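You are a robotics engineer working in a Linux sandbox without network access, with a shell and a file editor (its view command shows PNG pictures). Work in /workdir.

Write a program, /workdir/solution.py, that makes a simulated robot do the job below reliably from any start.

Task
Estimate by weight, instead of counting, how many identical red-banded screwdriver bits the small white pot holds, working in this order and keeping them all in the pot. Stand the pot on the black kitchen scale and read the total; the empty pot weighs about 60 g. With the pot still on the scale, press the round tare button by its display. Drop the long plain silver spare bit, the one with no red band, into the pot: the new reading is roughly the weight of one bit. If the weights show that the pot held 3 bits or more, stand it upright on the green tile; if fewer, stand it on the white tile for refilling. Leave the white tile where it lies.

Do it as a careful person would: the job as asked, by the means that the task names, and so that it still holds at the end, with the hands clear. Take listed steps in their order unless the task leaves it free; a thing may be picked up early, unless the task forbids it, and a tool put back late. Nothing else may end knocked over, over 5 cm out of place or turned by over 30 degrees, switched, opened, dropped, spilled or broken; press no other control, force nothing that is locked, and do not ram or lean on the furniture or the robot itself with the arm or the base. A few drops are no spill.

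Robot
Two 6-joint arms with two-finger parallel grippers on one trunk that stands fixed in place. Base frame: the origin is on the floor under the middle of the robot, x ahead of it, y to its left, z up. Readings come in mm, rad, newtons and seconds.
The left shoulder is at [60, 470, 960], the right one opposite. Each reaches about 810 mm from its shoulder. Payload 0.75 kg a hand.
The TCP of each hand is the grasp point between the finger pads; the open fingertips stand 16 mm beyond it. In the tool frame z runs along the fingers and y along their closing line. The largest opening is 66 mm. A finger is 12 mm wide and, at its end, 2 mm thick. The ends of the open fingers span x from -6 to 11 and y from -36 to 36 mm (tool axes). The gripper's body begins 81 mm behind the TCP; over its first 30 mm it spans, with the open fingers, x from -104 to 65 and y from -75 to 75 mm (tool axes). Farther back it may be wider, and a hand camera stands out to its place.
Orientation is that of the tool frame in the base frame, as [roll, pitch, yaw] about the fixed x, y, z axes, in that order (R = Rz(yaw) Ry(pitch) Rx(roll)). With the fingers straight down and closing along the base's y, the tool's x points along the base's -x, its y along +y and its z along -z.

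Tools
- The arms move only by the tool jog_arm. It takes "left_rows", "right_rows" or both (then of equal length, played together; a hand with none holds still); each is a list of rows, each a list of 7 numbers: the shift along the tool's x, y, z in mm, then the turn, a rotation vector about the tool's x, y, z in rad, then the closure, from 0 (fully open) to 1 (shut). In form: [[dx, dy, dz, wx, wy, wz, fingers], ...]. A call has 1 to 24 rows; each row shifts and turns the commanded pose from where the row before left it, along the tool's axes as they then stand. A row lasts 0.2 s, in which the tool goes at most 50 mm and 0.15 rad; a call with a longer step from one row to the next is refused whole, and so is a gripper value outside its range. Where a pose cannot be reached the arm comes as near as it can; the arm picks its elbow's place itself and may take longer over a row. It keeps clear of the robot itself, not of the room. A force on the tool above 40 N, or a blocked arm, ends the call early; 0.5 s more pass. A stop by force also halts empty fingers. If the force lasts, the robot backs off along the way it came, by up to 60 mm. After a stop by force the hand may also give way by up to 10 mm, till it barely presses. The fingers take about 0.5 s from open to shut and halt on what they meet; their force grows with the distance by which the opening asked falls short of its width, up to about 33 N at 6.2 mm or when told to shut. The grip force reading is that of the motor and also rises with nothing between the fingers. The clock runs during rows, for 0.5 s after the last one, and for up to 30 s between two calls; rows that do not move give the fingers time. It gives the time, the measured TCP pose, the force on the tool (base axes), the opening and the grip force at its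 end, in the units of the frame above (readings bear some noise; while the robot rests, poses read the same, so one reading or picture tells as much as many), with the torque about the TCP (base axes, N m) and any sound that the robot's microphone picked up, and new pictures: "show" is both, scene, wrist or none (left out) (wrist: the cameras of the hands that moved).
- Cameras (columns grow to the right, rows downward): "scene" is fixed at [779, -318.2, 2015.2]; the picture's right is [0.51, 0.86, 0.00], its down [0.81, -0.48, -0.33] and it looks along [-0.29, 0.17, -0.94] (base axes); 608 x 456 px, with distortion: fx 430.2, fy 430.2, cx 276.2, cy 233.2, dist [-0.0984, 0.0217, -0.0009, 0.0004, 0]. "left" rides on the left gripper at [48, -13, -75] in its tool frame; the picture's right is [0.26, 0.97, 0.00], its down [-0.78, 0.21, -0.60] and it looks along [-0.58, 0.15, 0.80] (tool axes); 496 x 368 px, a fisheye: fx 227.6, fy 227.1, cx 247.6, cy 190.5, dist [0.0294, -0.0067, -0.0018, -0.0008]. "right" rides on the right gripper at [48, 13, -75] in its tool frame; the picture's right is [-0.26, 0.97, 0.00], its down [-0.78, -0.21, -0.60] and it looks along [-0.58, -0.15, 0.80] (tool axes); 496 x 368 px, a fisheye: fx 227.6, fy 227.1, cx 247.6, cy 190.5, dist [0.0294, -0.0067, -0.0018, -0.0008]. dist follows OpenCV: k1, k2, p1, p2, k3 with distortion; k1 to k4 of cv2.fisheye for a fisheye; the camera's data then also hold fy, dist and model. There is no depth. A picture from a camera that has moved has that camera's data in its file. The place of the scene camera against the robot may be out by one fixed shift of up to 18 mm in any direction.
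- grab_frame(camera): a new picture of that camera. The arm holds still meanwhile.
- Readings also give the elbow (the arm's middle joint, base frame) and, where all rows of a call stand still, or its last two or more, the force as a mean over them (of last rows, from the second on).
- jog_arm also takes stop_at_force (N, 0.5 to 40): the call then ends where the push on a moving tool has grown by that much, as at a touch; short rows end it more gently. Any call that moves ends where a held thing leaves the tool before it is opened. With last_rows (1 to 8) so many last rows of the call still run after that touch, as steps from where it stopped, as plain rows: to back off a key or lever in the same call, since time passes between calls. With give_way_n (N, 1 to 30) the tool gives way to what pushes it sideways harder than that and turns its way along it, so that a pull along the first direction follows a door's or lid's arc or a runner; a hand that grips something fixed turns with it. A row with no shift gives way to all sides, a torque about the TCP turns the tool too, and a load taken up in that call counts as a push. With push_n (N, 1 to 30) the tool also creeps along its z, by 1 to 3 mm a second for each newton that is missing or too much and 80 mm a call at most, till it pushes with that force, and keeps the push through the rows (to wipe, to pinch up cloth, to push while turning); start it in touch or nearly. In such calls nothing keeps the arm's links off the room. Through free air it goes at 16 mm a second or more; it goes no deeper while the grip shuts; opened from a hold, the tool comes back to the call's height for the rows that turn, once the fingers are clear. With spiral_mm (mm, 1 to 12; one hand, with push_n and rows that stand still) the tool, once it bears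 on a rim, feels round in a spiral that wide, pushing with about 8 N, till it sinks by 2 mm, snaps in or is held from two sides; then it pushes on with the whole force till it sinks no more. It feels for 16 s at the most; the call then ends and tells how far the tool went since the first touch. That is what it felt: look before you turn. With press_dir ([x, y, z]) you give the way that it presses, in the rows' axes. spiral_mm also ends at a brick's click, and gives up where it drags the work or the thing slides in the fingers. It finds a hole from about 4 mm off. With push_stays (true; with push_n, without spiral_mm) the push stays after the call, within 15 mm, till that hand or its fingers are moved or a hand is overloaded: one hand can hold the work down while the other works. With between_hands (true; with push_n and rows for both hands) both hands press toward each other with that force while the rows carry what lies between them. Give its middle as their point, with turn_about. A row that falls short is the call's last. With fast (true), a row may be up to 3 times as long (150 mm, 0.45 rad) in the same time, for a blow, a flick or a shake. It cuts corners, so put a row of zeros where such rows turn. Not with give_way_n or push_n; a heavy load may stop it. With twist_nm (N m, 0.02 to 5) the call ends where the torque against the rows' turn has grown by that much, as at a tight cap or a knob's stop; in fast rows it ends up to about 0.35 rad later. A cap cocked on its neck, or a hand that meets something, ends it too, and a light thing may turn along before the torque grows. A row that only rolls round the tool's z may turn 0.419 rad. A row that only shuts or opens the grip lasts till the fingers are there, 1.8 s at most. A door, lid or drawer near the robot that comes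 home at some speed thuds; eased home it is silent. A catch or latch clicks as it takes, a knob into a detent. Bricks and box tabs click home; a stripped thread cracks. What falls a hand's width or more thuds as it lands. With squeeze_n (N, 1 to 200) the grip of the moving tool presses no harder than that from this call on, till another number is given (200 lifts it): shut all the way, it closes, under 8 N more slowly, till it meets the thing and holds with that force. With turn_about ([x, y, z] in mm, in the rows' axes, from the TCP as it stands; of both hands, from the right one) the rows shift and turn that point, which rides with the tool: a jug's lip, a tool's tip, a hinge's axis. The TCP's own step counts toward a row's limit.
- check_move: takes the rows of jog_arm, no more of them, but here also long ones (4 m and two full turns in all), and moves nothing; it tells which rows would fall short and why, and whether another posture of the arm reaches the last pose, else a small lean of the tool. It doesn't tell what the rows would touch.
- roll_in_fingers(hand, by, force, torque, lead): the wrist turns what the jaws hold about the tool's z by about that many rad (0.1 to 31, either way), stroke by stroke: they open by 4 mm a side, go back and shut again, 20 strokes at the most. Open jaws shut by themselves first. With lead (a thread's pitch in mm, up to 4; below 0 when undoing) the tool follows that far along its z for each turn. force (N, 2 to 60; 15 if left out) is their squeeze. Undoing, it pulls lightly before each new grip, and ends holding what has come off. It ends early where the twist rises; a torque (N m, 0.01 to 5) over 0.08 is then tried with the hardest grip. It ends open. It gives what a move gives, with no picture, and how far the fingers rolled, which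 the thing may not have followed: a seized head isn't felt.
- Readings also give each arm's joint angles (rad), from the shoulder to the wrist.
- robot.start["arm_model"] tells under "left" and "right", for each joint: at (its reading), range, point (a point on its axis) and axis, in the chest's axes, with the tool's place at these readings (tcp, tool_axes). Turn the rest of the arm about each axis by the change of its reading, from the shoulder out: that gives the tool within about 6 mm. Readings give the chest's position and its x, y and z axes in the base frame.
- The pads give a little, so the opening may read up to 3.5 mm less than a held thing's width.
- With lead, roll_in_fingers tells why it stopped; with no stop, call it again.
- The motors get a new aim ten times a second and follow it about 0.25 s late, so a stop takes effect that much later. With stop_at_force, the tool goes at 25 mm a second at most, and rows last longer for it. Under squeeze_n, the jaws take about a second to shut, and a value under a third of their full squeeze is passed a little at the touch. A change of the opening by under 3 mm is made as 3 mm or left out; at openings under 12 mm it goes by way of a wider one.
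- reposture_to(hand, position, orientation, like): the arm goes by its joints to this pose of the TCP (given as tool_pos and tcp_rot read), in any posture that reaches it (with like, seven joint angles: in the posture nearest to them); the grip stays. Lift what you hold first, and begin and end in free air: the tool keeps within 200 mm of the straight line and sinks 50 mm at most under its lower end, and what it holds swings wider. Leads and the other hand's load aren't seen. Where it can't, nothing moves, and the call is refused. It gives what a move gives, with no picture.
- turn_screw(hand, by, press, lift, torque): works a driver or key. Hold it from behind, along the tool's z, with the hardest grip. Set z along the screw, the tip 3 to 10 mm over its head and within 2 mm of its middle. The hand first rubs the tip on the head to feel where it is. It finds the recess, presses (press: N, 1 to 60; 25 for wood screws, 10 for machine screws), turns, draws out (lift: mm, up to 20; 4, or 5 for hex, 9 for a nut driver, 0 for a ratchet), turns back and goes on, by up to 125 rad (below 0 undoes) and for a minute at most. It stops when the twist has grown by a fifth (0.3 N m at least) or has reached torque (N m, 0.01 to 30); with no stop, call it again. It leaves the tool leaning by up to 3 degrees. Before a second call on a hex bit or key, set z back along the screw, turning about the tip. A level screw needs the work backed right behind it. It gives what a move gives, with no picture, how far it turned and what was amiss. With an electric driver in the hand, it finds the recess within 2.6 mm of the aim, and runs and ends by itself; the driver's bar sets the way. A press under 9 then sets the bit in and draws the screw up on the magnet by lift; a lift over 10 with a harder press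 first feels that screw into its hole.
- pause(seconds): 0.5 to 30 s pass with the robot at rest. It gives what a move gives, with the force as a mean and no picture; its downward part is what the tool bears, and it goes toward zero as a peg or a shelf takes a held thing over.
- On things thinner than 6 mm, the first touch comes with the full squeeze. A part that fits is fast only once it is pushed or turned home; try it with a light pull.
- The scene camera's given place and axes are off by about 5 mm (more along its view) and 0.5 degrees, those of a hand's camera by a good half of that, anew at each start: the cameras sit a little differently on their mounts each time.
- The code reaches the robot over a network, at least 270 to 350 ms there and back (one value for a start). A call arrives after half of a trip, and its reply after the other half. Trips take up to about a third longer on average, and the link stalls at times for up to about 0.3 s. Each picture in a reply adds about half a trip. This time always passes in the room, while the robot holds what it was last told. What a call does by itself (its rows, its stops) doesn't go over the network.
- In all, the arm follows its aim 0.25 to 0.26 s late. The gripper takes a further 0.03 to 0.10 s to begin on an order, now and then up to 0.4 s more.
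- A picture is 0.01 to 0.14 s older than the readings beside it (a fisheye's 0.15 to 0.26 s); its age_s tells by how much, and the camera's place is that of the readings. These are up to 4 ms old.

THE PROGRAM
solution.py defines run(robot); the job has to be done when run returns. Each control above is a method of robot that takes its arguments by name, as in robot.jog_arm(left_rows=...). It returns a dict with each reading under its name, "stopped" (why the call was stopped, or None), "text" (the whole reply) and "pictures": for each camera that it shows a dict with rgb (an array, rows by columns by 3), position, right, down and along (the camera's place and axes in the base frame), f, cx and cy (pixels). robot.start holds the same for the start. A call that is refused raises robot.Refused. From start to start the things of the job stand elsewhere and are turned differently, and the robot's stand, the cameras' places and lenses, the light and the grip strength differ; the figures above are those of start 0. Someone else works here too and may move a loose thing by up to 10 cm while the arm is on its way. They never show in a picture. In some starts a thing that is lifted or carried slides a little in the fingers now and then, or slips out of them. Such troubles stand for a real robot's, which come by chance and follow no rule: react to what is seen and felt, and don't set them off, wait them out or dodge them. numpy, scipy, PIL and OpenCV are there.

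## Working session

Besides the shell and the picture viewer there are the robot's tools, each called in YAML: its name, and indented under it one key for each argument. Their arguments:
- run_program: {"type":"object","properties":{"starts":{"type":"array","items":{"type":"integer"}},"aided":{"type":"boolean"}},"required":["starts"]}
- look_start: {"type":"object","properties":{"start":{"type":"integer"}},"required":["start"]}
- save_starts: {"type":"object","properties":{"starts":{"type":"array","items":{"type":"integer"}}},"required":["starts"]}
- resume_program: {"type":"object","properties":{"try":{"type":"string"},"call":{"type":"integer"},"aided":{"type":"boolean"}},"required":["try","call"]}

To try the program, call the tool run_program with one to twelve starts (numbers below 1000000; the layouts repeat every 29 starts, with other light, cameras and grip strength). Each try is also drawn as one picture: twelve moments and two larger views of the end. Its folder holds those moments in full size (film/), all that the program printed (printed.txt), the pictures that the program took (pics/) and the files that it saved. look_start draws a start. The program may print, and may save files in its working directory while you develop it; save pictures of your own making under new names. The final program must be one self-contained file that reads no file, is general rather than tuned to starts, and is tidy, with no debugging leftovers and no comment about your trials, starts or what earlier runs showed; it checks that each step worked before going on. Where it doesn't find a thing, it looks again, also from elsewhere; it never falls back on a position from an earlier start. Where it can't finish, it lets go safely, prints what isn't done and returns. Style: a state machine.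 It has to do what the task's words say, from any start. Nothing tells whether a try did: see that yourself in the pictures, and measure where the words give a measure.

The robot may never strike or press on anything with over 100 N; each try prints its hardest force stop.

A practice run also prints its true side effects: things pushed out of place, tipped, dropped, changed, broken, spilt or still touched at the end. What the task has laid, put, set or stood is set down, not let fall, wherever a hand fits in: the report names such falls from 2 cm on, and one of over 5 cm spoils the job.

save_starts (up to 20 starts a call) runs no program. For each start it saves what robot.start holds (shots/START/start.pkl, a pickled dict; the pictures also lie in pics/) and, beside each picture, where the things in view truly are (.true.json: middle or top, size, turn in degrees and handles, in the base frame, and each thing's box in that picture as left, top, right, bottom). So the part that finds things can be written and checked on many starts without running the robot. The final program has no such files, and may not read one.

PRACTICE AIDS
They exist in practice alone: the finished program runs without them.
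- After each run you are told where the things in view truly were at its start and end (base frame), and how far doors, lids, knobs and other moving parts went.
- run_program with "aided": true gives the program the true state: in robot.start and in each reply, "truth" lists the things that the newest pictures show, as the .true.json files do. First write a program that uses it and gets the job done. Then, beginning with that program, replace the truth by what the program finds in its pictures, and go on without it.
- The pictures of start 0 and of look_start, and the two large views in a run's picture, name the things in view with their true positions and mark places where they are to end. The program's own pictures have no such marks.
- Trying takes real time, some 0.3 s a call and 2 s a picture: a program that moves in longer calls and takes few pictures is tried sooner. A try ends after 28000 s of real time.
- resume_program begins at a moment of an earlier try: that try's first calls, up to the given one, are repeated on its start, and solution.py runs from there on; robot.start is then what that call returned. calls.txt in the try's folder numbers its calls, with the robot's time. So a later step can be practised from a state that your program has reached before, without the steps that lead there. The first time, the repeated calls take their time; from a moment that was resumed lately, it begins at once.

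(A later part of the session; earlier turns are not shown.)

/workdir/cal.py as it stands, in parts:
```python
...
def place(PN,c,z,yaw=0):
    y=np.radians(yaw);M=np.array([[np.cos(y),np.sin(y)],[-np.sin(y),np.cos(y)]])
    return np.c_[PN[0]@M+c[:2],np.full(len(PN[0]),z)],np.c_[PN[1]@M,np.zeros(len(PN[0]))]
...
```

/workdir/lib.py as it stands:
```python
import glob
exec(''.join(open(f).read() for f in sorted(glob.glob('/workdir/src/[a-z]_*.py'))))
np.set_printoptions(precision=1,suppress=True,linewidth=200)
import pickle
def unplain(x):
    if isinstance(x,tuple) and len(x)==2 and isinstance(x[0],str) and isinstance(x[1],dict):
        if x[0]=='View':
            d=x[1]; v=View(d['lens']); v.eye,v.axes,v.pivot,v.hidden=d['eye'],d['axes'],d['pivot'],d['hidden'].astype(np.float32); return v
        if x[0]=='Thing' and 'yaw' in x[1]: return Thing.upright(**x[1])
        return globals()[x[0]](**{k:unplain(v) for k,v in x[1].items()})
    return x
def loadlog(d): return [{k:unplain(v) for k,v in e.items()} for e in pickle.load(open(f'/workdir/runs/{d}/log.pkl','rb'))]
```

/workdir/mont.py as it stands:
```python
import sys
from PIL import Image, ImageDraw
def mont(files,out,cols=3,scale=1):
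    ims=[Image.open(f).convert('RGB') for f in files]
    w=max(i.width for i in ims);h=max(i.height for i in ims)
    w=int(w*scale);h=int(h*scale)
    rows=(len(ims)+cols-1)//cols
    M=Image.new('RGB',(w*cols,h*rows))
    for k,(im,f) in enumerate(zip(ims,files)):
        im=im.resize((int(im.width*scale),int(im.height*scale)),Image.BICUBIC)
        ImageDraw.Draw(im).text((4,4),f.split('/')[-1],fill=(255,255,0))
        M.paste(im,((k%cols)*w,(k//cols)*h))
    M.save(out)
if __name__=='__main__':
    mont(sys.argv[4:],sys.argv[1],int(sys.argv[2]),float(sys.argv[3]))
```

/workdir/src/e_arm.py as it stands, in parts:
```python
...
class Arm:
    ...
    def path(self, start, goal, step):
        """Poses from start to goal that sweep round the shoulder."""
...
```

run_program:
  starts: [16255,23367,13207]
  aided: true

```text
start 16255: the program ran to its end; ended at 273 s after 158 calls; force stops 0; side effects: none; picture: runs/033_start16255/film.png
truly, at the start (base frame, mm): glue pot middle [621.0, -247.0, 885.0], turned 174.0 degrees; kitchen scale pan top [620.0, -97.0, 878.0], turned 180.0 degrees; kitchen scale tare button middle [565.0, 7.0, 879.0], slid to -0.0 (shut 0.0, open 2.0); long driver bit middle [509.0, -289.0, 863.0], turned 83.0 degrees; green subway tile middle [568.0, 145.0, 864.0], turned 95.0 degrees; white subway tile middle [619.0, -398.0, 864.0], turned 124.0 degrees; driver bit middle [624.0, -258.0, 873.0], turned 174.0 degrees; driver bit middle [625.0, -247.0, 873.0], turned 174.0 degrees; driver bit middle [627.0, -237.0, 873.0], turned 174.0 degrees; kitchen scale middle [620.0, -79.0, 869.0], turned 180.0 degrees
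truly, at the end (base frame, mm): glue pot middle [572.0, 143.0, 893.0], turned 153.0 degrees; kitchen scale pan top [619.0, -95.0, 878.0], turned 179.0 degrees; kitchen scale tare button middle [566.0, 10.0, 879.0], slid to -0.0 (shut 0.0, open 2.0); long driver bit middle [567.0, 144.0, 881.0], turned -22.0 degrees; green subway tile middle [568.0, 145.0, 864.0], turned 95.0 degrees; white subway tile middle [619.0, -398.0, 864.0], turned 124.0 degrees; patched panel middle [620.0, 430.0, 869.0], turned -90.0 degrees
truly, parts that move: kitchen scale tare button slides from 0 (shut) to 2 (open) mm: -0 at the start, -0 to 2 on the way, -0 at the end; trim bench middle drawer slides from 0 (shut) to 360 (open) mm: 0 at the start, 0 to 0 on the way, 0 at the end; trim bench right drawer slides from 0 (shut) to 360 (open) mm: 0 at the start, 0 to 0 on the way, 0 at the end; trim bench left drawer slides from 0 (shut) to 360 (open) mm: 0 at the start, 0 to 0 on the way, 0 at the end
[66] The pot with its bits weighs 126 g.
[150] One bit weighs 11 g, so the pot held about 6 bits.
[220] Setback while trying to stand the pot on its tile: the pot is not where it was expected.
[266] The pot stands on the green tile.
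[273] Done.

start 23367: the program ran to its end; ended at 241 s after 133 calls; force stops 0; side effects: none; picture: runs/033_start23367/film.png
truly, at the start (base frame, mm): glue pot middle [617.0, -355.0, 885.0], turned 36.0 degrees; kitchen scale pan top [620.0, -138.0, 878.0], turned 180.0 degrees; kitchen scale tare button middle [565.0, -34.0, 879.0], slid to -0.0 (shut 0.0, open 2.0); long driver bit middle [516.0, -395.0, 863.0], turned -102.0 degrees; green subway tile middle [657.0, 188.0, 864.0], turned -178.0 degrees; white subway tile middle [654.0, -510.0, 864.0], turned 119.0 degrees; kitchen scale middle [620.0, -120.0, 869.0], turned 180.0 degrees
truly, at the end (base frame, mm): glue pot middle [659.0, 189.0, 893.0], turned 88.0 degrees; kitchen scale pan top [620.0, -138.0, 878.0], turned 180.0 degrees; kitchen scale tare button middle [565.0, -34.0, 879.0], slid to -0.0 (shut 0.0, open 2.0); green subway tile middle [657.0, 188.0, 864.0], turned -178.0 degrees; white subway tile middle [654.0, -510.0, 864.0], turned 119.0 degrees; patched panel middle [620.0, 530.0, 869.0], turned -90.0 degrees
truly, parts that move: kitchen scale tare button slides from 0 (shut) to 2 (open) mm: -0 at the start, -0 to 2 on the way, -0 at the end; trim bench middle drawer slides from 0 (shut) to 360 (open) mm: 0 at the start, 0 to 0 on the way, 0 at the end; trim bench right drawer slides from 0 (shut) to 360 (open) mm: 0 at the start, 0 to 0 on the way, 0 at the end; trim bench left drawer slides from 0 (shut) to 360 (open) mm: 0 at the start, 0 to 0 on the way, 0 at the end
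[56] The pot with its bits weighs 126 g.
[94] Setback while trying to drop the spare bit into the pot: the bit is not where it was expected.
[156] One bit weighs 11 g, so the pot held about 6 bits.
[234] The pot stands on the green tile.
[241] Done.

start 13207: the program ran to its end; ended at 248 s after 132 calls; force stops 0; side effects: none; picture: runs/033_start13207/film.png
truly, at the start (base frame, mm): glue pot middle [689.0, -262.0, 885.0], turned -107.0 degrees; kitchen scale pan top [620.0, -93.0, 878.0], turned 180.0 degrees; kitchen scale tare button middle [565.0, 11.0, 879.0], slid to -0.0 (shut 0.0, open 2.0); long driver bit middle [523.0, -393.0, 863.0], turned -161.0 degrees; green subway tile middle [655.0, 327.0, 864.0], turned -22.0 degrees; white subway tile middle [656.0, -419.0, 864.0], turned 24.0 degrees; driver bit middle [680.0, -255.0, 873.0], turned -107.0 degrees; driver bit middle [690.0, -258.0, 873.0], turned -107.0 degrees; driver bit middle [701.0, -261.0, 873.0], turned -107.0 degrees; kitchen scale middle [620.0, -75.0, 869.0], turned 180.0 degrees
truly, at the end (base frame, mm): glue pot middle [657.0, 329.0, 893.0], turned -47.0 degrees; kitchen scale pan top [620.0, -93.0, 878.0], turned 180.0 degrees; kitchen scale tare button middle [565.0, 11.0, 879.0], slid to -0.0 (shut 0.0, open 2.0); long driver bit middle [655.0, 331.0, 887.0], turned -89.0 degrees; green subway tile middle [655.0, 327.0, 864.0], turned -22.0 degrees; white subway tile middle [656.0, -419.0, 864.0], turned 24.0 degrees; patched panel middle [620.0, 580.0, 869.0], turned -90.0 degrees
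truly, parts that move: kitchen scale tare button slides from 0 (shut) to 2 (open) mm: -0 at the start, -0 to 2 on the way, -0 at the end; trim bench middle drawer slides from 0 (shut) to 360 (open) mm: 0 at the start, 0 to 0 on the way, 0 at the end; trim bench right drawer slides from 0 (shut) to 360 (open) mm: 0 at the start, 0 to 0 on the way, 0 at the end; trim bench left drawer slides from 0 (shut) to 360 (open) mm: 0 at the start, 0 to 0 on the way, 0 at the end
[70] The pot with its bits weighs 126 g.
[160] One bit weighs 11 g, so the pot held about 6 bits.
[242] The pot stands on the green tile.
[248] Done.
```

```bash
cd /workdir && grep -n -A22 "grip_bit bit" runs/033_start16255/detail.txt | sed -n 1,45p | cut -c1-200; echo; grep -n -B40 -A6 "not where" runs/033_start16255/detail.txt | cut -c1-210
```

```text
57:  FIT 17 grip_bit bit sup 0.57 0.96 step [2.2 0.  0. ] cam [0. 0. 0.] true [-1.   1.9  1. ] tilt 1
58-      #55 r move [ 508.5 -283.4  951. ] err [ 0.9 -0.1 -0.5] el 1.28 tilt 0 F 7 w 65.9
59:  FIT 18 grip_bit bit sup 0.61 0.92 step [0.  0.8 0. ] cam [0. 0. 0.] true [-1.   2.6  1. ] tilt 1
60-      #57 r move [ 508.5 -282.6  911. ] err [ 0.3 -0.5  0.5] el 1.36 tilt 0 F 6 w 65.9
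61:  FIT 19 grip_bit bit sup 0.60 0.93 step [0.2 1.  0. ] cam [0. 0. 0.] true [-0.7  3.6  1. ] tilt 1
62-      #60 r move [ 508.8 -281.6  886. ] err [0.3 0.2 0.1] el 1.41 tilt 0 F 6 w 21.6
63-      #61 r lower_to_touch [ 508.8 -281.6  879. ] err [-0.2  0.   0.9] el 1.42 tilt 0 F 7 w 21.6
64-      #62 r lower_to_touch [ 508.8 -281.6  876. ] err [0.7 0.3 1.1] el 1.41 tilt 0 F 16 w 21.6
65-      #63 r lower_to_touch [ 508.8 -281.6  873. ] err [1.6 0.6 3.3] el 1.41 tilt 0 F 19 w 22.2
66-      #64 r lower_to_touch [ 508.8 -281.6  870. ] err [1.8 0.6 6.3] el 1.42 tilt 1 F 19 w 22.4
67-      #69 r move [ 615.4 -101.5  968.6] err [-0.7 -0.5  0.4] el 0.91 tilt 37 F 23 w 5.0
68-  FIT 20 drop_bit pot sup 0.96 0.88 step [ 0.2 -0.5  1. ] cam [-1.   1.3  0. ] true [-1.5 -3.4  4.1] tilt 0
69-      #71 r move [ 615.6 -102.   969.6] err [0.8 0.8 0.8] el 0.89 tilt 37 F 19 w 5.0
70-      #72 r move [ 615.6 -102.   942.6] err [-0.8  0.2 -0.9] el 0.97 tilt 37 F 8 w 5.0
71-      #74 r move [ 615.6 -102.   969.6] err [ 1.5 -0.1  0.6] el 0.90 tilt 37 F 9 w 12.9
72-      #75 r move [578.4 -32.2 962.6] err [0.5 0.2 0.8] el 0.89 tilt 40 F 28 w 65.8
73-  FIT 21 read_scale scale sup 1.00 0.52 step [ 4.8  6.4 -3.8] cam [ 0.5 -0.3 -0.1] true [-0.1 -1.7  2.6] tilt 0
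74-  OCR 0.96 5.28 11
75-      #77 r move [587.9 -53.4 967.3] err [ 1.1 -1.   0. ] el 0.91 tilt 43 F 20 w 65.8
76-  FIT 22 read_scale scale sup 1.00 0.51 step [ 6.7  5.  -1.9] cam [-0.   0.2 -0.1] true [ 1.8 -3.1  4.6] tilt 0
77-  OCR 0.96 5.04 11
78-[150] One bit weighs 11 g, so the pot held about 6 bits.
79-      #79 r move [ 553.3 -107.3 1002.7] err [ 0.2 -0.8 -1.2] el 1.16 tilt 34 F 24 w 65.8
80-  FIT 23 grip_pot pot sup 1.00 1.00 step [-0.2  0.8 -1.4] cam [-0.9  1.  -0. ] true [-1.7 -2.6  2.7] tilt 0
81-      #81 r move [571.  -91.  966.6] err [ 0.2  0.6 -0.3] el 1.07 tilt 34 F 21 w 41.8
82-  FIT 24 grip_pot pot sup 0.99 0.89 step [ 0.9 -0.   0. ] cam [-0.8  1.1 -0. ] true [-0.8 -2.6  2.7] tilt 0
83-      #83 r move [592.4 -73.3 927. ] err [-0.2  0.7  0.1] el 0.94 tilt 34 F 24 w 41.8

82-  FIT 24 grip_pot pot sup 0.99 0.89 step [ 0.9 -0.   0. ] cam [-0.8  1.1 -0. ] true [-0.8 -2.6  2.7] tilt 0
83-      #83 r move [592.4 -73.3 927. ] err [-0.2  0.7  0.1] el 0.94 tilt 34 F 24 w 41.8
84-  FIT 25 grip_pot pot sup 0.83 0.80 step [1.2 0.5 0.4] cam [-0.2  0.8 -0.1] true [ 0.5 -2.1  3.1] tilt 0
85-      #86 r move [592.9 -71.8 943.5] err [-2.2 -0.4 -7.5] el 0.91 tilt 34 F 14 w 4.3
86-      #87 r reach [592.9 -71.8 943.5] err [-0.9  1.  -1.1] el 0.91 tilt 35 F 10 w 4.3
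87-  FIT 26 bring_pot pot sup 0.87 0.59 step [-2.6  1.3  1.1] cam [-1.7  0.8  0.8] true [-0.3 -1.7  4.9] tilt 1
88-      #89 r move [531.  -31.3 942.4] err [-0.1  0.7 -4.1] el 1.04 tilt 33 F 31 w 4.3
89-  FIT 27 bring_pot pot sup 0.78 0.60 step [-0.1 -0.2 -0.6] cam [-0.2  0.9  0.1] true [-0.3 -1.8  4.4] tilt 2
90-  FIT 28 carry_pot scale sup 1.00 0.19 step [ 2.   1.5 -0.5] cam [-0.4 -0.9 -0.3] true [-2.9 -6.6  5.9] tilt 0
91-      #92 r move [531.1 -31.  932.9] err [-0.2  0.3 -0.8] el 1.03 tilt 32 F 22 w 4.3
92-      #93 r lower_to_touch [531.2 -31.  926.9] err [0.8 0.8 1.4] el 1.05 tilt 33 F 8 w 4.3
93-      #94 r lower_to_touch [531.1 -31.  923.9] err [1.1 0.8 4.1] el 1.05 tilt 33 F 6 w 4.3
94-      #95 r lower_to_touch [531.2 -31.  920.9] err [2.  1.4 6.7] el 1.05 tilt 33 F 12 w 4.3
95-      #98 r move [515.1 -49.5 969. ] err [ 0.9 -0.5  2.2] el 1.15 tilt 33 F 25 w 42.4
96-      #99 r move [ 498.9  -67.7 1008.9] err [ 0.1 -0.4  0.9] el 1.22 tilt 33 F 23 w 66.0
97-  FIT 29 carry_pot pot sup 0.89 1.00 step [-2.7 -1.  -0.5] cam [-0.8  0.9  0. ] true [-3.1 -2.1  3.2] tilt 0
98-  FIT 30 refresh scale sup 1.00 0.53 step [ 4.2  6.4 -5.9] cam [-0.2  0.2 -0.8] true [-0.8 -1.6  0.5] tilt 0
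99-      #102 r move [ 499.   -68.1 1009.8] err [-0.3 -0.4  0.2] el 1.22 tilt 33 F 20 w 66.0
100-      #103 r move [ 300.2 -540.1 1119.9] err [-1.5 -0.4  0.2] el 1.73 tilt 0 F 14 w 66.0
101-      #104 l move [485.3 173.7 977.6] err [-0.9 -0.9 -0.3] el 1.93 tilt 49 F 14 w 65.8
102-  FIT 31 carry_pot green tile sup 0.99 1.00 step [-1.5 -4.2  5.9] cam [0.  0.5 0.1] true [-2.8 -1.4  5.9] tilt 0
103-      #106 l move [490.3 -14.7 984.3] err [ 1.7 -0.5 -0.2] el 1.29 tilt 49 F 22 w 65.8
104-  FIT 32 grip_pot pot sup 0.90 1.00 step [-2.1 -2.8  3.1] cam [0.9 0.9 0.1] true [-5.2 -4.9  6.3] tilt 0
105-      #108 l move [505.7 -43.9 960. ] err [ 0.8  0.3 -0. ] el 1.14 tilt 49 F 22 w 41.8
106-  FIT 33 grip_pot pot sup 0.85 0.90 step [ 0.1 -0.2  1.1] cam [0.8 0.7 0. ] true [-5.  -5.1  7.5] tilt 0
107-      #110 l move [525.5 -74.6 929.8] err [1.5 0.2 1.2] el 0.89 tilt 49 F 31 w 41.8
108-  FIT 34 grip_pot pot sup 0.73 0.76 step [ 0.3 -1.1  0.6] cam [0.4 0.9 0. ] true [-4.8 -6.2  8. ] tilt 0
109-      #113 l move [526.4 -74.6 941.9] err [-0.7 -0.2 -5.2] el 0.86 tilt 49 F 10 w 6.5
110-  FIT 35 bring_pot pot sup 0.72 0.46 step [-1.3  2.4  1.5] cam [-3.4  0.9 -2.6] true [-5.2 -6.  10. ] tilt 1
111-NOTE ['heard: click']
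112-      #115 l move [542.4 115.9 940.2] err [-1.  -2.3 -4.8] el 1.64 tilt 50 F 21 w 2.8
113-  FIT 36 bring_pot pot sup 0.22 0.34 step [ 1.5 -3.3  9.6] cam [-1.9  0.2  3.1] slant 1 true [-15.7   9.4  40.9] tilt 34
114-  FIT 37 carry_pot green tile sup 0.98 0.35 step [-0.2  1.   0.2] cam [-0.1  0.3 -0. ] true [-3.  -0.4  6. ] tilt 0
115-      #118 l move [542.6 116.5 926.2] err [-1.  -1.2  2.7] el 1.66 tilt 51 F 5 w 2.8
116-      #119 l lower_to_touch [542.6 116.5 920.2] err [ 0.6 -1.3  8.5] el 1.66 tilt 51 F 7 w 2.8
117-      #120 l lower_to_touch [542.7 116.5 917.2] err [ 1.2 -1.2 11.3] el 1.66 tilt 52 F 9 w 2.8
118-      #123 l move [516.3 143.4 959.4] err [0.8 0.1 1.2] el 1.81 tilt 52 F 17 w 41.8
119-      #124 l move [491.5 168.2 988.2] err [-0.3 -0.5  1. ] el 1.92 tilt 52 F 16 w 65.8
120-  FIT 38 carry_pot pot sup 0.45 1.00 step [ -3.  -10.3  -1.9] cam [ 0.4 -1.1  0.9] true [-17.8   9.1  15.9] tilt 0
121-  FIT 39 carry_pot pot sup 0.49 1.00 step [-15.2  -8.1   0.5] cam [0. 0. 0.] slant 2 true [-30.   11.3  18.3] tilt 0
122:[220] Setback while trying to stand the pot on its tile: the pot is not where it was expected.
123-      #126 l move [490.4 168.4 990. ] err [-0.   0.2 -0.1] el 1.92 tilt 52 F 14 w 65.8
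124-      #127 l move [ 300.2  539.9 1119.9] err [-6.1 -2.9 -4. ] el 1.77 tilt 1 F 10 w 65.8
125-      #128 l move [ 518.4  156.2 1043.6] err [-1.5 -0.   2. ] el 1.02 tilt 19 F 24 w 65.8
126-  SEARCH 40 hand pot [576.4 116.7 872.9] [582. 124. 868.]
127-      #130 l move [ 506.4  140.1 1013.6] err [-1.4 -1.4 -1.9] el 1.24 tilt 23 F 23 w 65.8
128-  FIT 41 carry_pot green tile sup 1.00 0.72 step [ 1.4 -6.8 -1.5] cam [ 0.2 -0.1  0.2] true [-1.6 -7.3  4.6] tilt 0
```

View /workdir/runs/032_start13207/film.png

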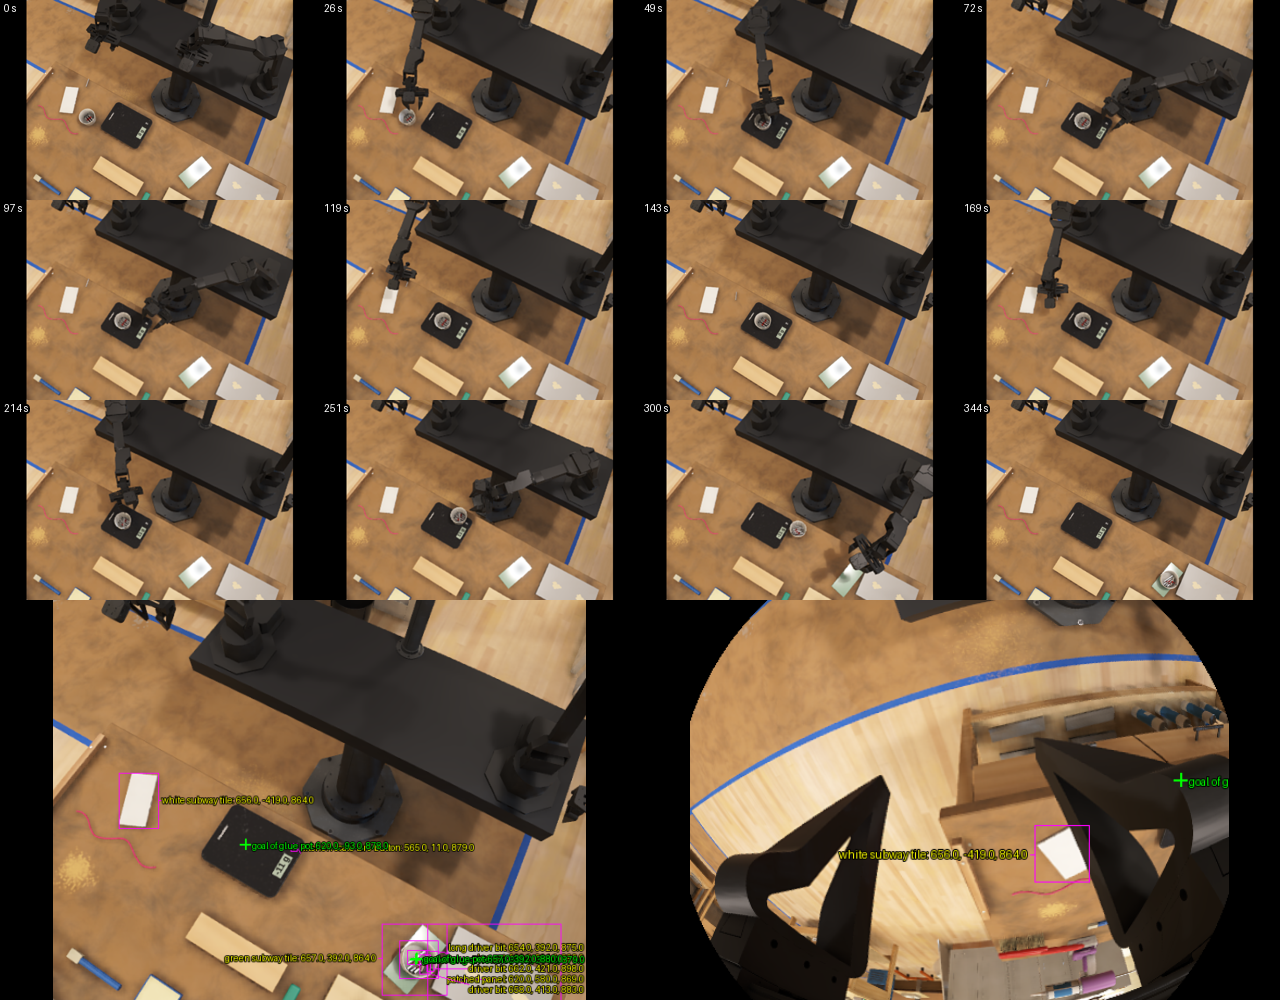

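View /workdir/runs/032_start23367/film.png

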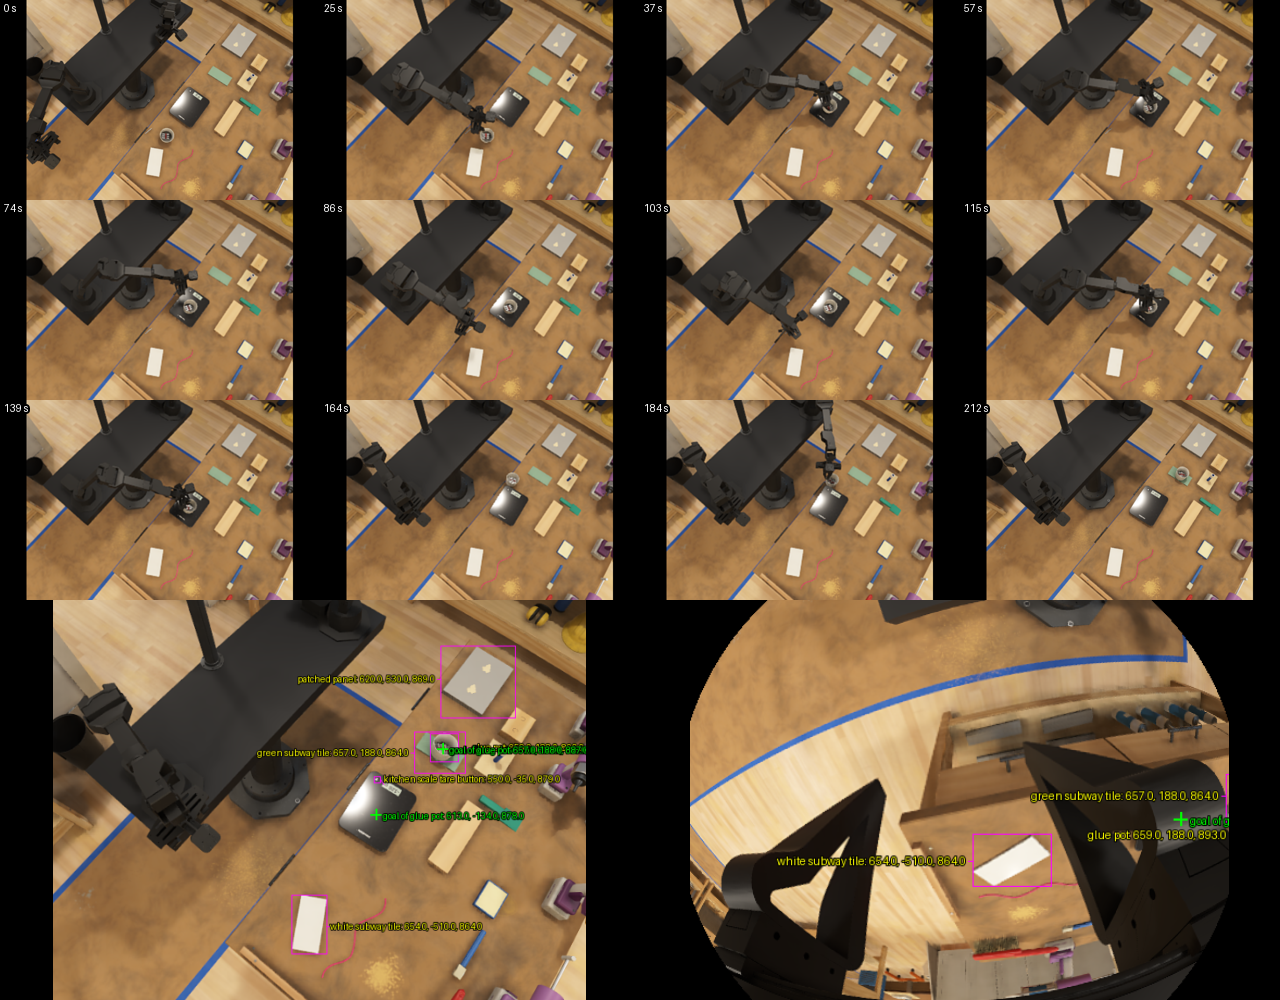

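```bash
cd /workdir && sed -n 78,100p runs/032_start16255/calls.txt | tr '\n' ';'; echo; ls runs/032_start13207/pics | grep png | tr '\n' ' '; echo; ls runs/032_start23367/pics | grep png | tr '\n' ' '; echo; sed -n 118,181p runs/032_start13207/calls.txt | tr '\n' ';'
```

```text
78 160.6 s grab_frame;79 163.2 s jog_arm;80 164.8 s jog_arm;81 166.2 s jog_arm;82 167.7 s jog_arm;83 169.1 s jog_arm;84 170.6 s jog_arm;85 172.0 s jog_arm;86 173.5 s jog_arm;87 179.7 s jog_arm;88 181.3 s jog_arm;89 183.9 s jog_arm;90 188.0 s jog_arm;91 188.3 s grab_frame;92 197.1 s jog_arm;93 197.4 s grab_frame;94 203.3 s jog_arm;95 203.6 s grab_frame;96 206.4 s jog_arm;97 206.8 s grab_frame;98 209.3 s jog_arm;99 210.9 s jog_arm;100 212.3 s jog_arm;
000_left.png 000_right.png 000_scene.png 003_scene.png 006_right.png 008_right.png 011_right.png 013_right.png 017_right.png 020_right.png 021_right.png 033_right.png 034_right.png 040_left.png 042_left.png 045_left.png 047_left.png 060_left.png 063_left.png 068_right.png 069_right.png 072_right.png 074_right.png 093_scene.png 096_right.png 098_right.png 100_right.png 112_right.png 123_left.png 125_left.png 130_right.png 133_right.png 135_right.png 138_right.png 140_right.png 141_right.png 150_right.png 151_right.png 156_left.png 158_left.png 161_left.png 163_left.png 166_left.png 169_left.png 170_left.png 177_scene.png 179_left.png 181_left.png 186_left.png 188_left.png 190_left.png 192_left.png 194_left.png 198_left.png 200_left.png 201_left.png 212_left.png 213_left.png 
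000_left.png 000_right.png 000_scene.png 003_scene.png 006_right.png 008_right.png 011_right.png 013_right.png 017_right.png 019_right.png 020_right.png 032_right.png 033_right.png 035_right.png 038_right.png 040_right.png 053_right.png 056_right.png 058_right.png 062_right.png 064_right.png 078_right.png 086_right.png 088_right.png 091_right.png 093_right.png 095_right.png 099_right.png 101_right.png 102_right.png 112_right.png 113_right.png 118_left.png 121_left.png 123_left.png 125_left.png 127_left.png 131_left.png 133_left.png 134_left.png 146_left.png 147_left.png 
118 228.6 s jog_arm;119 230.0 s jog_arm;120 231.7 s jog_arm;121 233.6 s jog_arm;122 235.4 s jog_arm;123 235.8 s grab_frame;124 236.4 s grab_frame;125 238.3 s jog_arm;126 242.8 s jog_arm;127 246.4 s jog_arm;128 246.7 s grab_frame;129 250.8 s jog_arm;130 251.1 s grab_frame;131 253.3 s jog_arm;132 253.6 s grab_frame;133 255.8 s jog_arm;134 256.1 s grab_frame;135 258.3 s jog_arm;136 260.0 s jog_arm;137 260.3 s grab_frame;138 266.2 s jog_arm;139 266.6 s grab_frame;140 267.3 s grab_frame;141 272.9 s jog_arm;142 274.0 s reposture_to;143 275.4 s jog_arm;144 277.3 s jog_arm;145 282.4 s jog_arm;146 282.7 s grab_frame;147 287.5 s jog_arm;148 287.8 s grab_frame;149 290.2 s jog_arm;150 290.6 s grab_frame;151 292.5 s jog_arm;152 296.2 s jog_arm;153 299.9 s jog_arm;154 300.2 s grab_frame;155 303.6 s jog_arm;156 304.0 s grab_frame;157 307.6 s jog_arm;158 307.9 s grab_frame;159 310.1 s jog_arm;160 310.5 s grab_frame;161 312.7 s jog_arm;162 313.1 s grab_frame;163 315.1 s jog_arm;164 316.9 s jog_arm;165 317.3 s grab_frame;166 322.4 s jog_arm;167 322.8 s grab_frame;168 323.4 s grab_frame;169 325.2 s jog_arm;170 326.7 s jog_arm;171 328.1 s jog_arm;172 329.6 s jog_arm;173 331.0 s jog_arm;174 332.4 s jog_arm;175 334.1 s jog_arm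;176 335.9 s jog_arm;177 337.8 s jog_arm;178 338.2 s grab_frame;179 338.9 s grab_frame;180 340.7 s jog_arm;181 344.2 s jog_arm;
```

```bash
cd /workdir && P=runs/032_start13207/pics; python mont.py /tmp/a.png 3 1 $P/156_left.png $P/166_left.png $P/169_left.png $P/170_left.png $P/177_scene.png $P/179_left.png $P/181_left.png $P/186_left.png $P/188_left.png
P=runs/032_start23367/pics; python mont.py /tmp/b.png 3 1 $P/095_right.png $P/099_right.png $P/101_right.png $P/112_right.png $P/131_left.png $P/146_left.png
```

```text
(no output)
```

View /tmp/a.png

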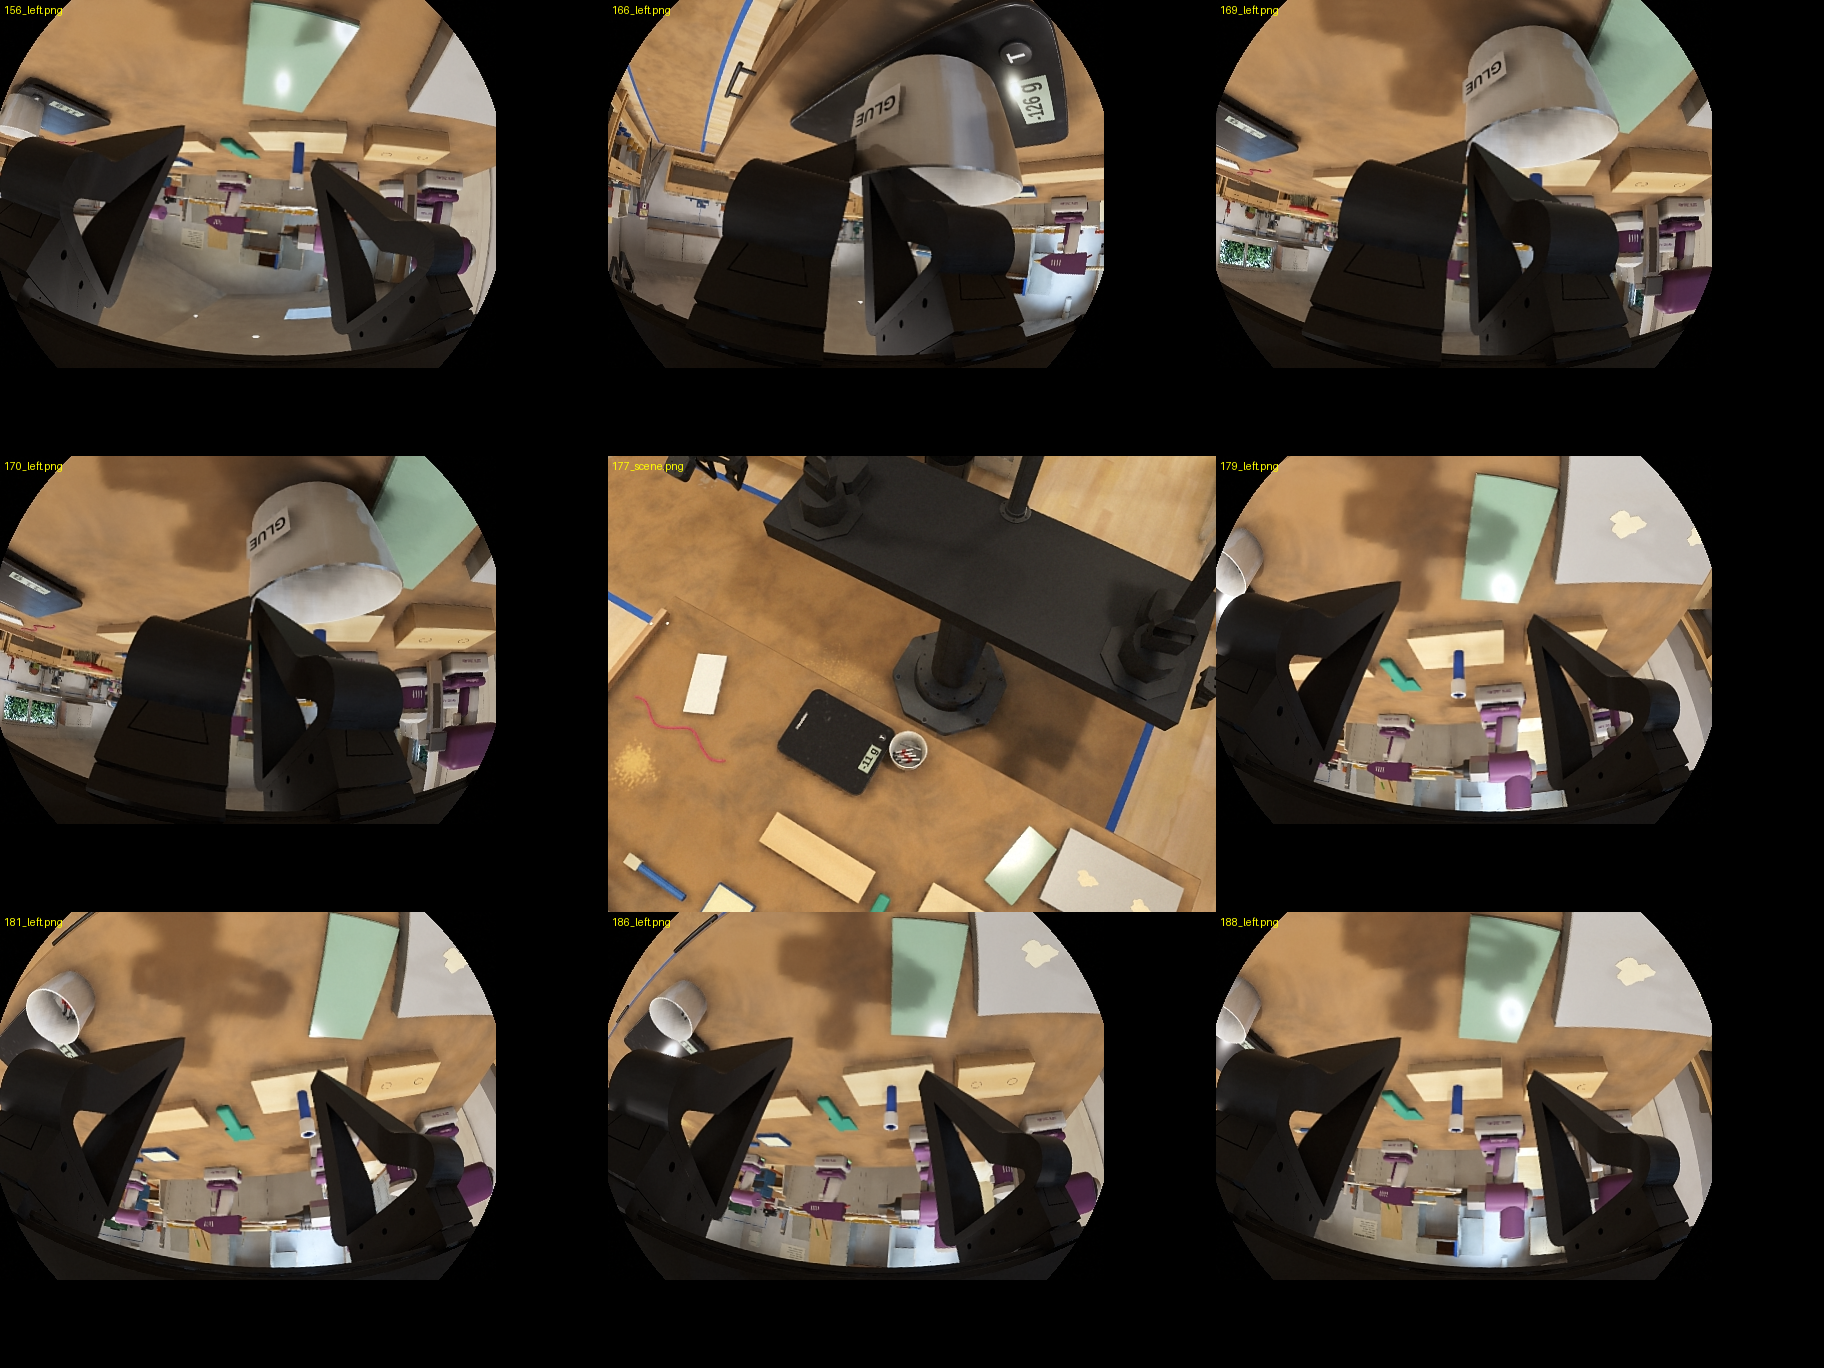

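View /tmp/b.png

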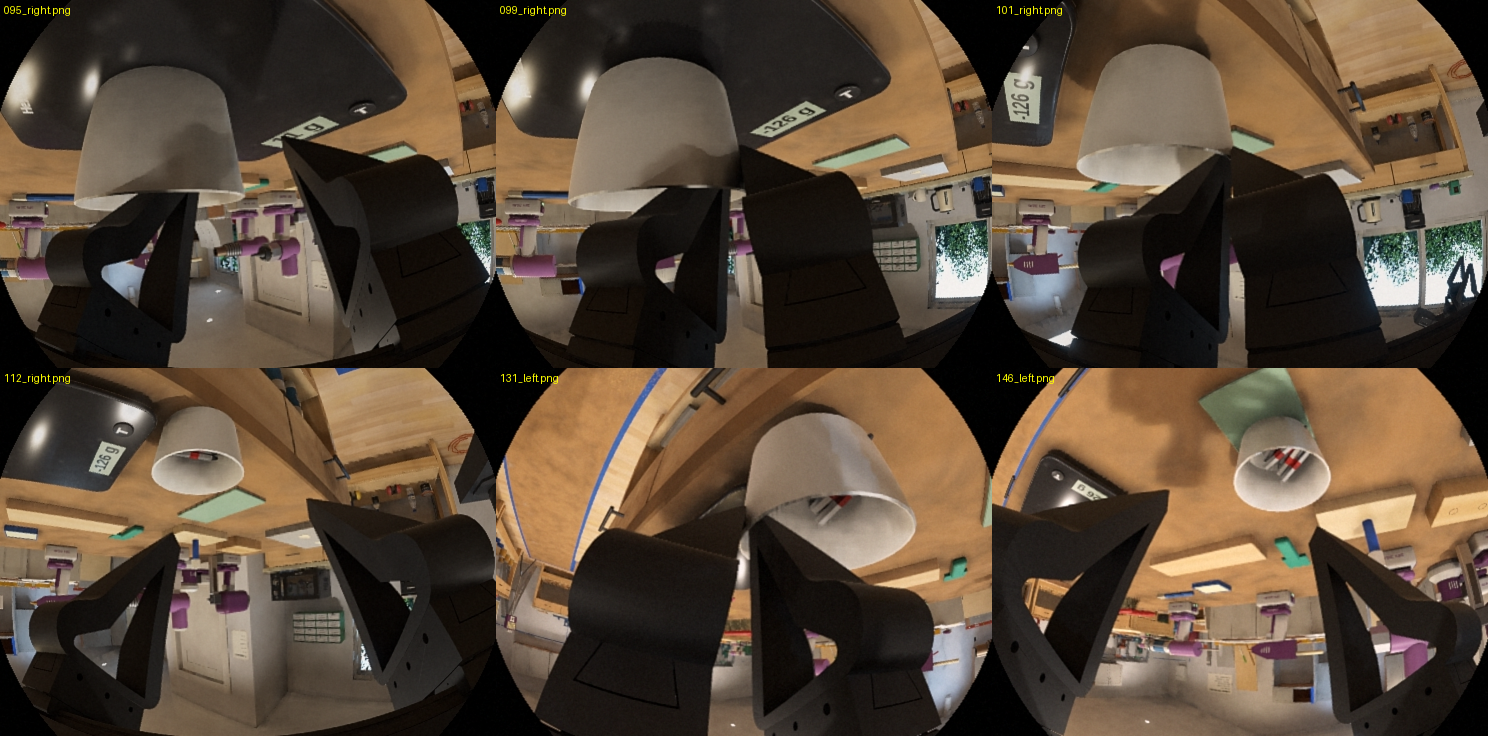

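```bash
cd /workdir && cat > solution.py <<'E'
def run(robot):
    s=robot.start
    for k in s:
        if k.startswith('right') or k in('stopped',): print(k,s[k])
    robot.grab_frame(camera='right')
E
cat > an9.py <<'E'
from lib import *
import os
rows=[]
for d in sorted(glob.glob('runs/0[23]*')):
    if not os.path.exists(d+'/log.pkl') or int(d[5:8])<24: continue
    try: L=loadlog(d[5:])
    except Exception as e: continue
    prev=None;n=0
    for e in L:
        if e.get('tag')=='grip_pot' and e['true'] is not None: prev=e;n=0
        if e.get('tag')=='bring_pot' and e['true'] is not None and prev is not None:
            rows.append((n,e['view'].eye[1]>0,prev['fit'].thing.place[2]-prev['true'].place[2],e['true'].place[2]-878,e['tilt'] or 0,e['fit'].support,d[5:])); n+=1
for n in (0,1):
    R=np.array([r[:6] for r in rows if r[0]==n],float)
    print(n,len(R),'zerr',np.percentile(R[:,2],[0,5,25,50,75,95,100]),'clear',np.percentile(R[:,3],[0,5,25,50,75,95,100]),'tilt',np.percentile(R[:,4],[0,25,50,75,95,100]),'sup',np.percentile(R[:,5]*100,[0,5,25,50]))
    print(np.corrcoef(R[:,2],R[:,3])[0,1])
for r in rows:
    if r[4]>8 or r[5]<.45: print(r)
E
python an9.py
```

```text
0 74 zerr [-7.8 -6.7  0.1  1.8  5.2 21.3 23.6] clear [-13.   7.  12.  14.  17.  24.  30.] tilt [ 0.   1.   2.   4.  13.3 17. ] sup [60.3 66.2 74.1 82.8]
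-0.4291514729797628
1 60 zerr [-7.8 -6.8 -0.   1.5  4.1 18.9 21.2] clear [-17.   -0.    9.8  13.5  15.   21.   23. ] tilt [ 0.   1.   2.   2.   4.2 34. ] sup [22.  53.6 72.8 78.5]
-0.3648962725627558
(1, np.False_, np.float64(-7.565518251869662), np.float64(18.0), 1, np.float64(0.42802299103147207), '026_start25')
(0, np.False_, np.float64(19.40741581394434), np.float64(11.0), 12, np.float64(0.7366912456990978), '027_start19')
(0, np.False_, np.float64(21.195987381927694), np.float64(13.0), 13, np.float64(0.707726652241236), '027_start19')
(0, np.False_, np.float64(21.648621533286814), np.float64(12.0), 13, np.float64(0.6336948657823149), '027_start19')
(0, np.False_, np.float64(22.443962839619076), np.float64(9.0), 17, np.float64(0.659330629219736), '027_start19')
(0, np.False_, np.float64(21.478519655923037), np.float64(12.0), 14, np.float64(0.7088463058845894), '027_start19')
(0, np.False_, np.float64(23.598094158699496), np.float64(11.0), 16, np.float64(0.6430463525177319), '027_start19')
(0, np.False_, np.float64(20.5594333523037), np.float64(13.0), 15, np.float64(0.6632660549087256), '027_start20')
(1, np.False_, np.float64(20.5594333523037), np.float64(6.0), 12, np.float64(0.8520336948218008), '027_start20')
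(0, np.False_, np.float64(18.761843978560023), np.float64(13.0), 10, np.float64(0.7263184851365347), '027_start26')
(0, np.False_, np.float64(17.429224996059133), np.float64(16.0), 12, np.float64(0.6031712207232505), '027_start28')
(1, np.True_, np.float64(8.021036684055389), np.float64(-17.0), 34, np.float64(0.22014987662963093), '033_start16255')
```

resume_program:
  try: "032_start16255"
  call: 68
  aided: true

```text
start 16255: the program ran to its end; ended at 135 s after 1 calls; force stops 0; side effects: none; picture: runs/034_start16255/film.png
truly, at the start (base frame, mm): glue pot middle [621.0, -247.0, 885.0], turned 174.0 degrees; kitchen scale pan top [620.0, -97.0, 878.0], turned 180.0 degrees; kitchen scale tare button middle [565.0, 7.0, 879.0], slid to -0.0 (shut 0.0, open 2.0); long driver bit middle [509.0, -289.0, 863.0], turned 83.0 degrees; green subway tile middle [568.0, 145.0, 864.0], turned 95.0 degrees; white subway tile middle [619.0, -398.0, 864.0], turned 124.0 degrees; driver bit middle [624.0, -258.0, 873.0], turned 174.0 degrees; driver bit middle [625.0, -247.0, 873.0], turned 174.0 degrees; driver bit middle [627.0, -237.0, 873.0], turned 174.0 degrees; kitchen scale middle [620.0, -79.0, 869.0], turned 180.0 degrees
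truly, at the end (base frame, mm): glue pot middle [622.0, -95.0, 903.0], turned -175.0 degrees; kitchen scale pan top [620.0, -97.0, 878.0], turned 180.0 degrees; kitchen scale tare button middle [565.0, 7.0, 879.0], slid to -0.0 (shut 0.0, open 2.0); long driver bit middle [509.0, -289.0, 863.0], turned 83.0 degrees; green subway tile middle [568.0, 145.0, 864.0], turned 95.0 degrees; white subway tile middle [619.0, -398.0, 864.0], turned 124.0 degrees; driver bit middle [626.0, -106.0, 891.0], turned -176.0 degrees; driver bit middle [625.0, -95.0, 891.0], turned -177.0 degrees; driver bit middle [624.0, -84.0, 891.0], turned -176.0 degrees; kitchen scale middle [620.0, -79.0, 869.0], turned 180.0 degrees; trim bench middle drawer middle [681.0, -100.0, 719.0], slid to 0.0 (shut 0.0, open 360.0); trim bench right drawer middle [681.0, -527.0, 719.0], slid to 0.0 (shut 0.0, open 360.0); maple rail middle [850.0, -130.0, 869.0], turned -90.0 degrees; pink string line middle [780.0, -559.0, 862.0]; patched panel middle [620.0, 430.0, 869.0], turned -90.0 degrees
truly, parts that move: kitchen scale tare button slides from 0 (shut) to 2 (open) mm: -0 at the start, -0 to 2 on the way, -0 at the end; trim bench middle drawer slides from 0 (shut) to 360 (open) mm: 0 at the start, 0 to 0 on the way, 0 at the end; trim bench right drawer slides from 0 (shut) to 360 (open) mm: 0 at the start, 0 to 0 on the way, 0 at the end; trim bench left drawer slides from 0 (shut) to 360 (open) mm: 0 at the start, 0 to 0 on the way, 0 at the end
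stopped None
right_tool_pos [509.4, -282.3, 876.0]
right_tcp_rot [-3.131, 0.028, -1.78]
right_contact_force [-0.4, 0.3, 17.4]
right_mean force [1.7, 0.6, 17.48]
right_torque [-0.36, 0.51, 0.07]
right_width 21.0
right_grasp_force 12.5
right_joint angles [0.389, 0.534, 0.0, 1.421, 0.017, 1.162, -0.981]
right_elbow [249.1, -392.9, 1188.1]
right joints allow a turn about the tool's z of [4.014, -2.094]
```

resume_program:
  try: "032_start16255"
  call: 66

```text
start 16255: the program ran to its end; ended at 128 s after 1 calls; force stops 0; side effects: none; picture: runs/035_start16255/film.png
truly, at the start (base frame, mm): glue pot middle [621.0, -247.0, 885.0], turned 174.0 degrees; kitchen scale pan top [620.0, -97.0, 878.0], turned 180.0 degrees; kitchen scale tare button middle [565.0, 7.0, 879.0], slid to -0.0 (shut 0.0, open 2.0); long driver bit middle [509.0, -289.0, 863.0], turned 83.0 degrees; green subway tile middle [568.0, 145.0, 864.0], turned 95.0 degrees; white subway tile middle [619.0, -398.0, 864.0], turned 124.0 degrees; driver bit middle [624.0, -258.0, 873.0], turned 174.0 degrees; driver bit middle [625.0, -247.0, 873.0], turned 174.0 degrees; driver bit middle [627.0, -237.0, 873.0], turned 174.0 degrees; kitchen scale middle [620.0, -79.0, 869.0], turned 180.0 degrees
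truly, at the end (base frame, mm): glue pot middle [622.0, -95.0, 903.0], turned -175.0 degrees; kitchen scale pan top [620.0, -97.0, 878.0], turned 180.0 degrees; kitchen scale tare button middle [565.0, 7.0, 879.0], slid to -0.0 (shut 0.0, open 2.0); long driver bit middle [509.0, -289.0, 863.0], turned 83.0 degrees; green subway tile middle [568.0, 145.0, 864.0], turned 95.0 degrees; white subway tile middle [619.0, -398.0, 864.0], turned 124.0 degrees; driver bit middle [626.0, -106.0, 891.0], turned -176.0 degrees; driver bit middle [625.0, -95.0, 891.0], turned -177.0 degrees; driver bit middle [624.0, -84.0, 891.0], turned -176.0 degrees; kitchen scale middle [620.0, -79.0, 869.0], turned 180.0 degrees; trim bench middle drawer middle [681.0, -100.0, 719.0], slid to 0.0 (shut 0.0, open 360.0); trim bench right drawer middle [681.0, -527.0, 719.0], slid to 0.0 (shut 0.0, open 360.0); maple rail middle [850.0, -130.0, 869.0], turned -90.0 degrees; pink string line middle [780.0, -559.0, 862.0]; patched panel middle [620.0, 430.0, 869.0], turned -90.0 degrees
truly, parts that move: kitchen scale tare button slides from 0 (shut) to 2 (open) mm: -0 at the start, -0 to 2 on the way, -0 at the end; trim bench middle drawer slides from 0 (shut) to 360 (open) mm: 0 at the start, 0 to 0 on the way, 0 at the end; trim bench right drawer slides from 0 (shut) to 360 (open) mm: 0 at the start, 0 to 0 on the way, 0 at the end; trim bench left drawer slides from 0 (shut) to 360 (open) mm: 0 at the start, 0 to 0 on the way, 0 at the end
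stopped None
right_tool_pos [509.4, -282.3, 876.2]
right_tcp_rot [-3.131, 0.026, -1.782]
right_contact_force [-6.9, -2.1, 7.7]
right_mean force [-5.03, -1.74, 8.19]
right_torque [-0.01, -0.74, 0.03]
right_width 21.2
right_grasp_force 24.0
right_joint angles [0.389, 0.534, 0.0, 1.417, 0.017, 1.166, -0.979]
right_elbow [249.1, -392.9, 1188.1]
right joints allow a turn about the tool's z of [4.014, -2.094]
```

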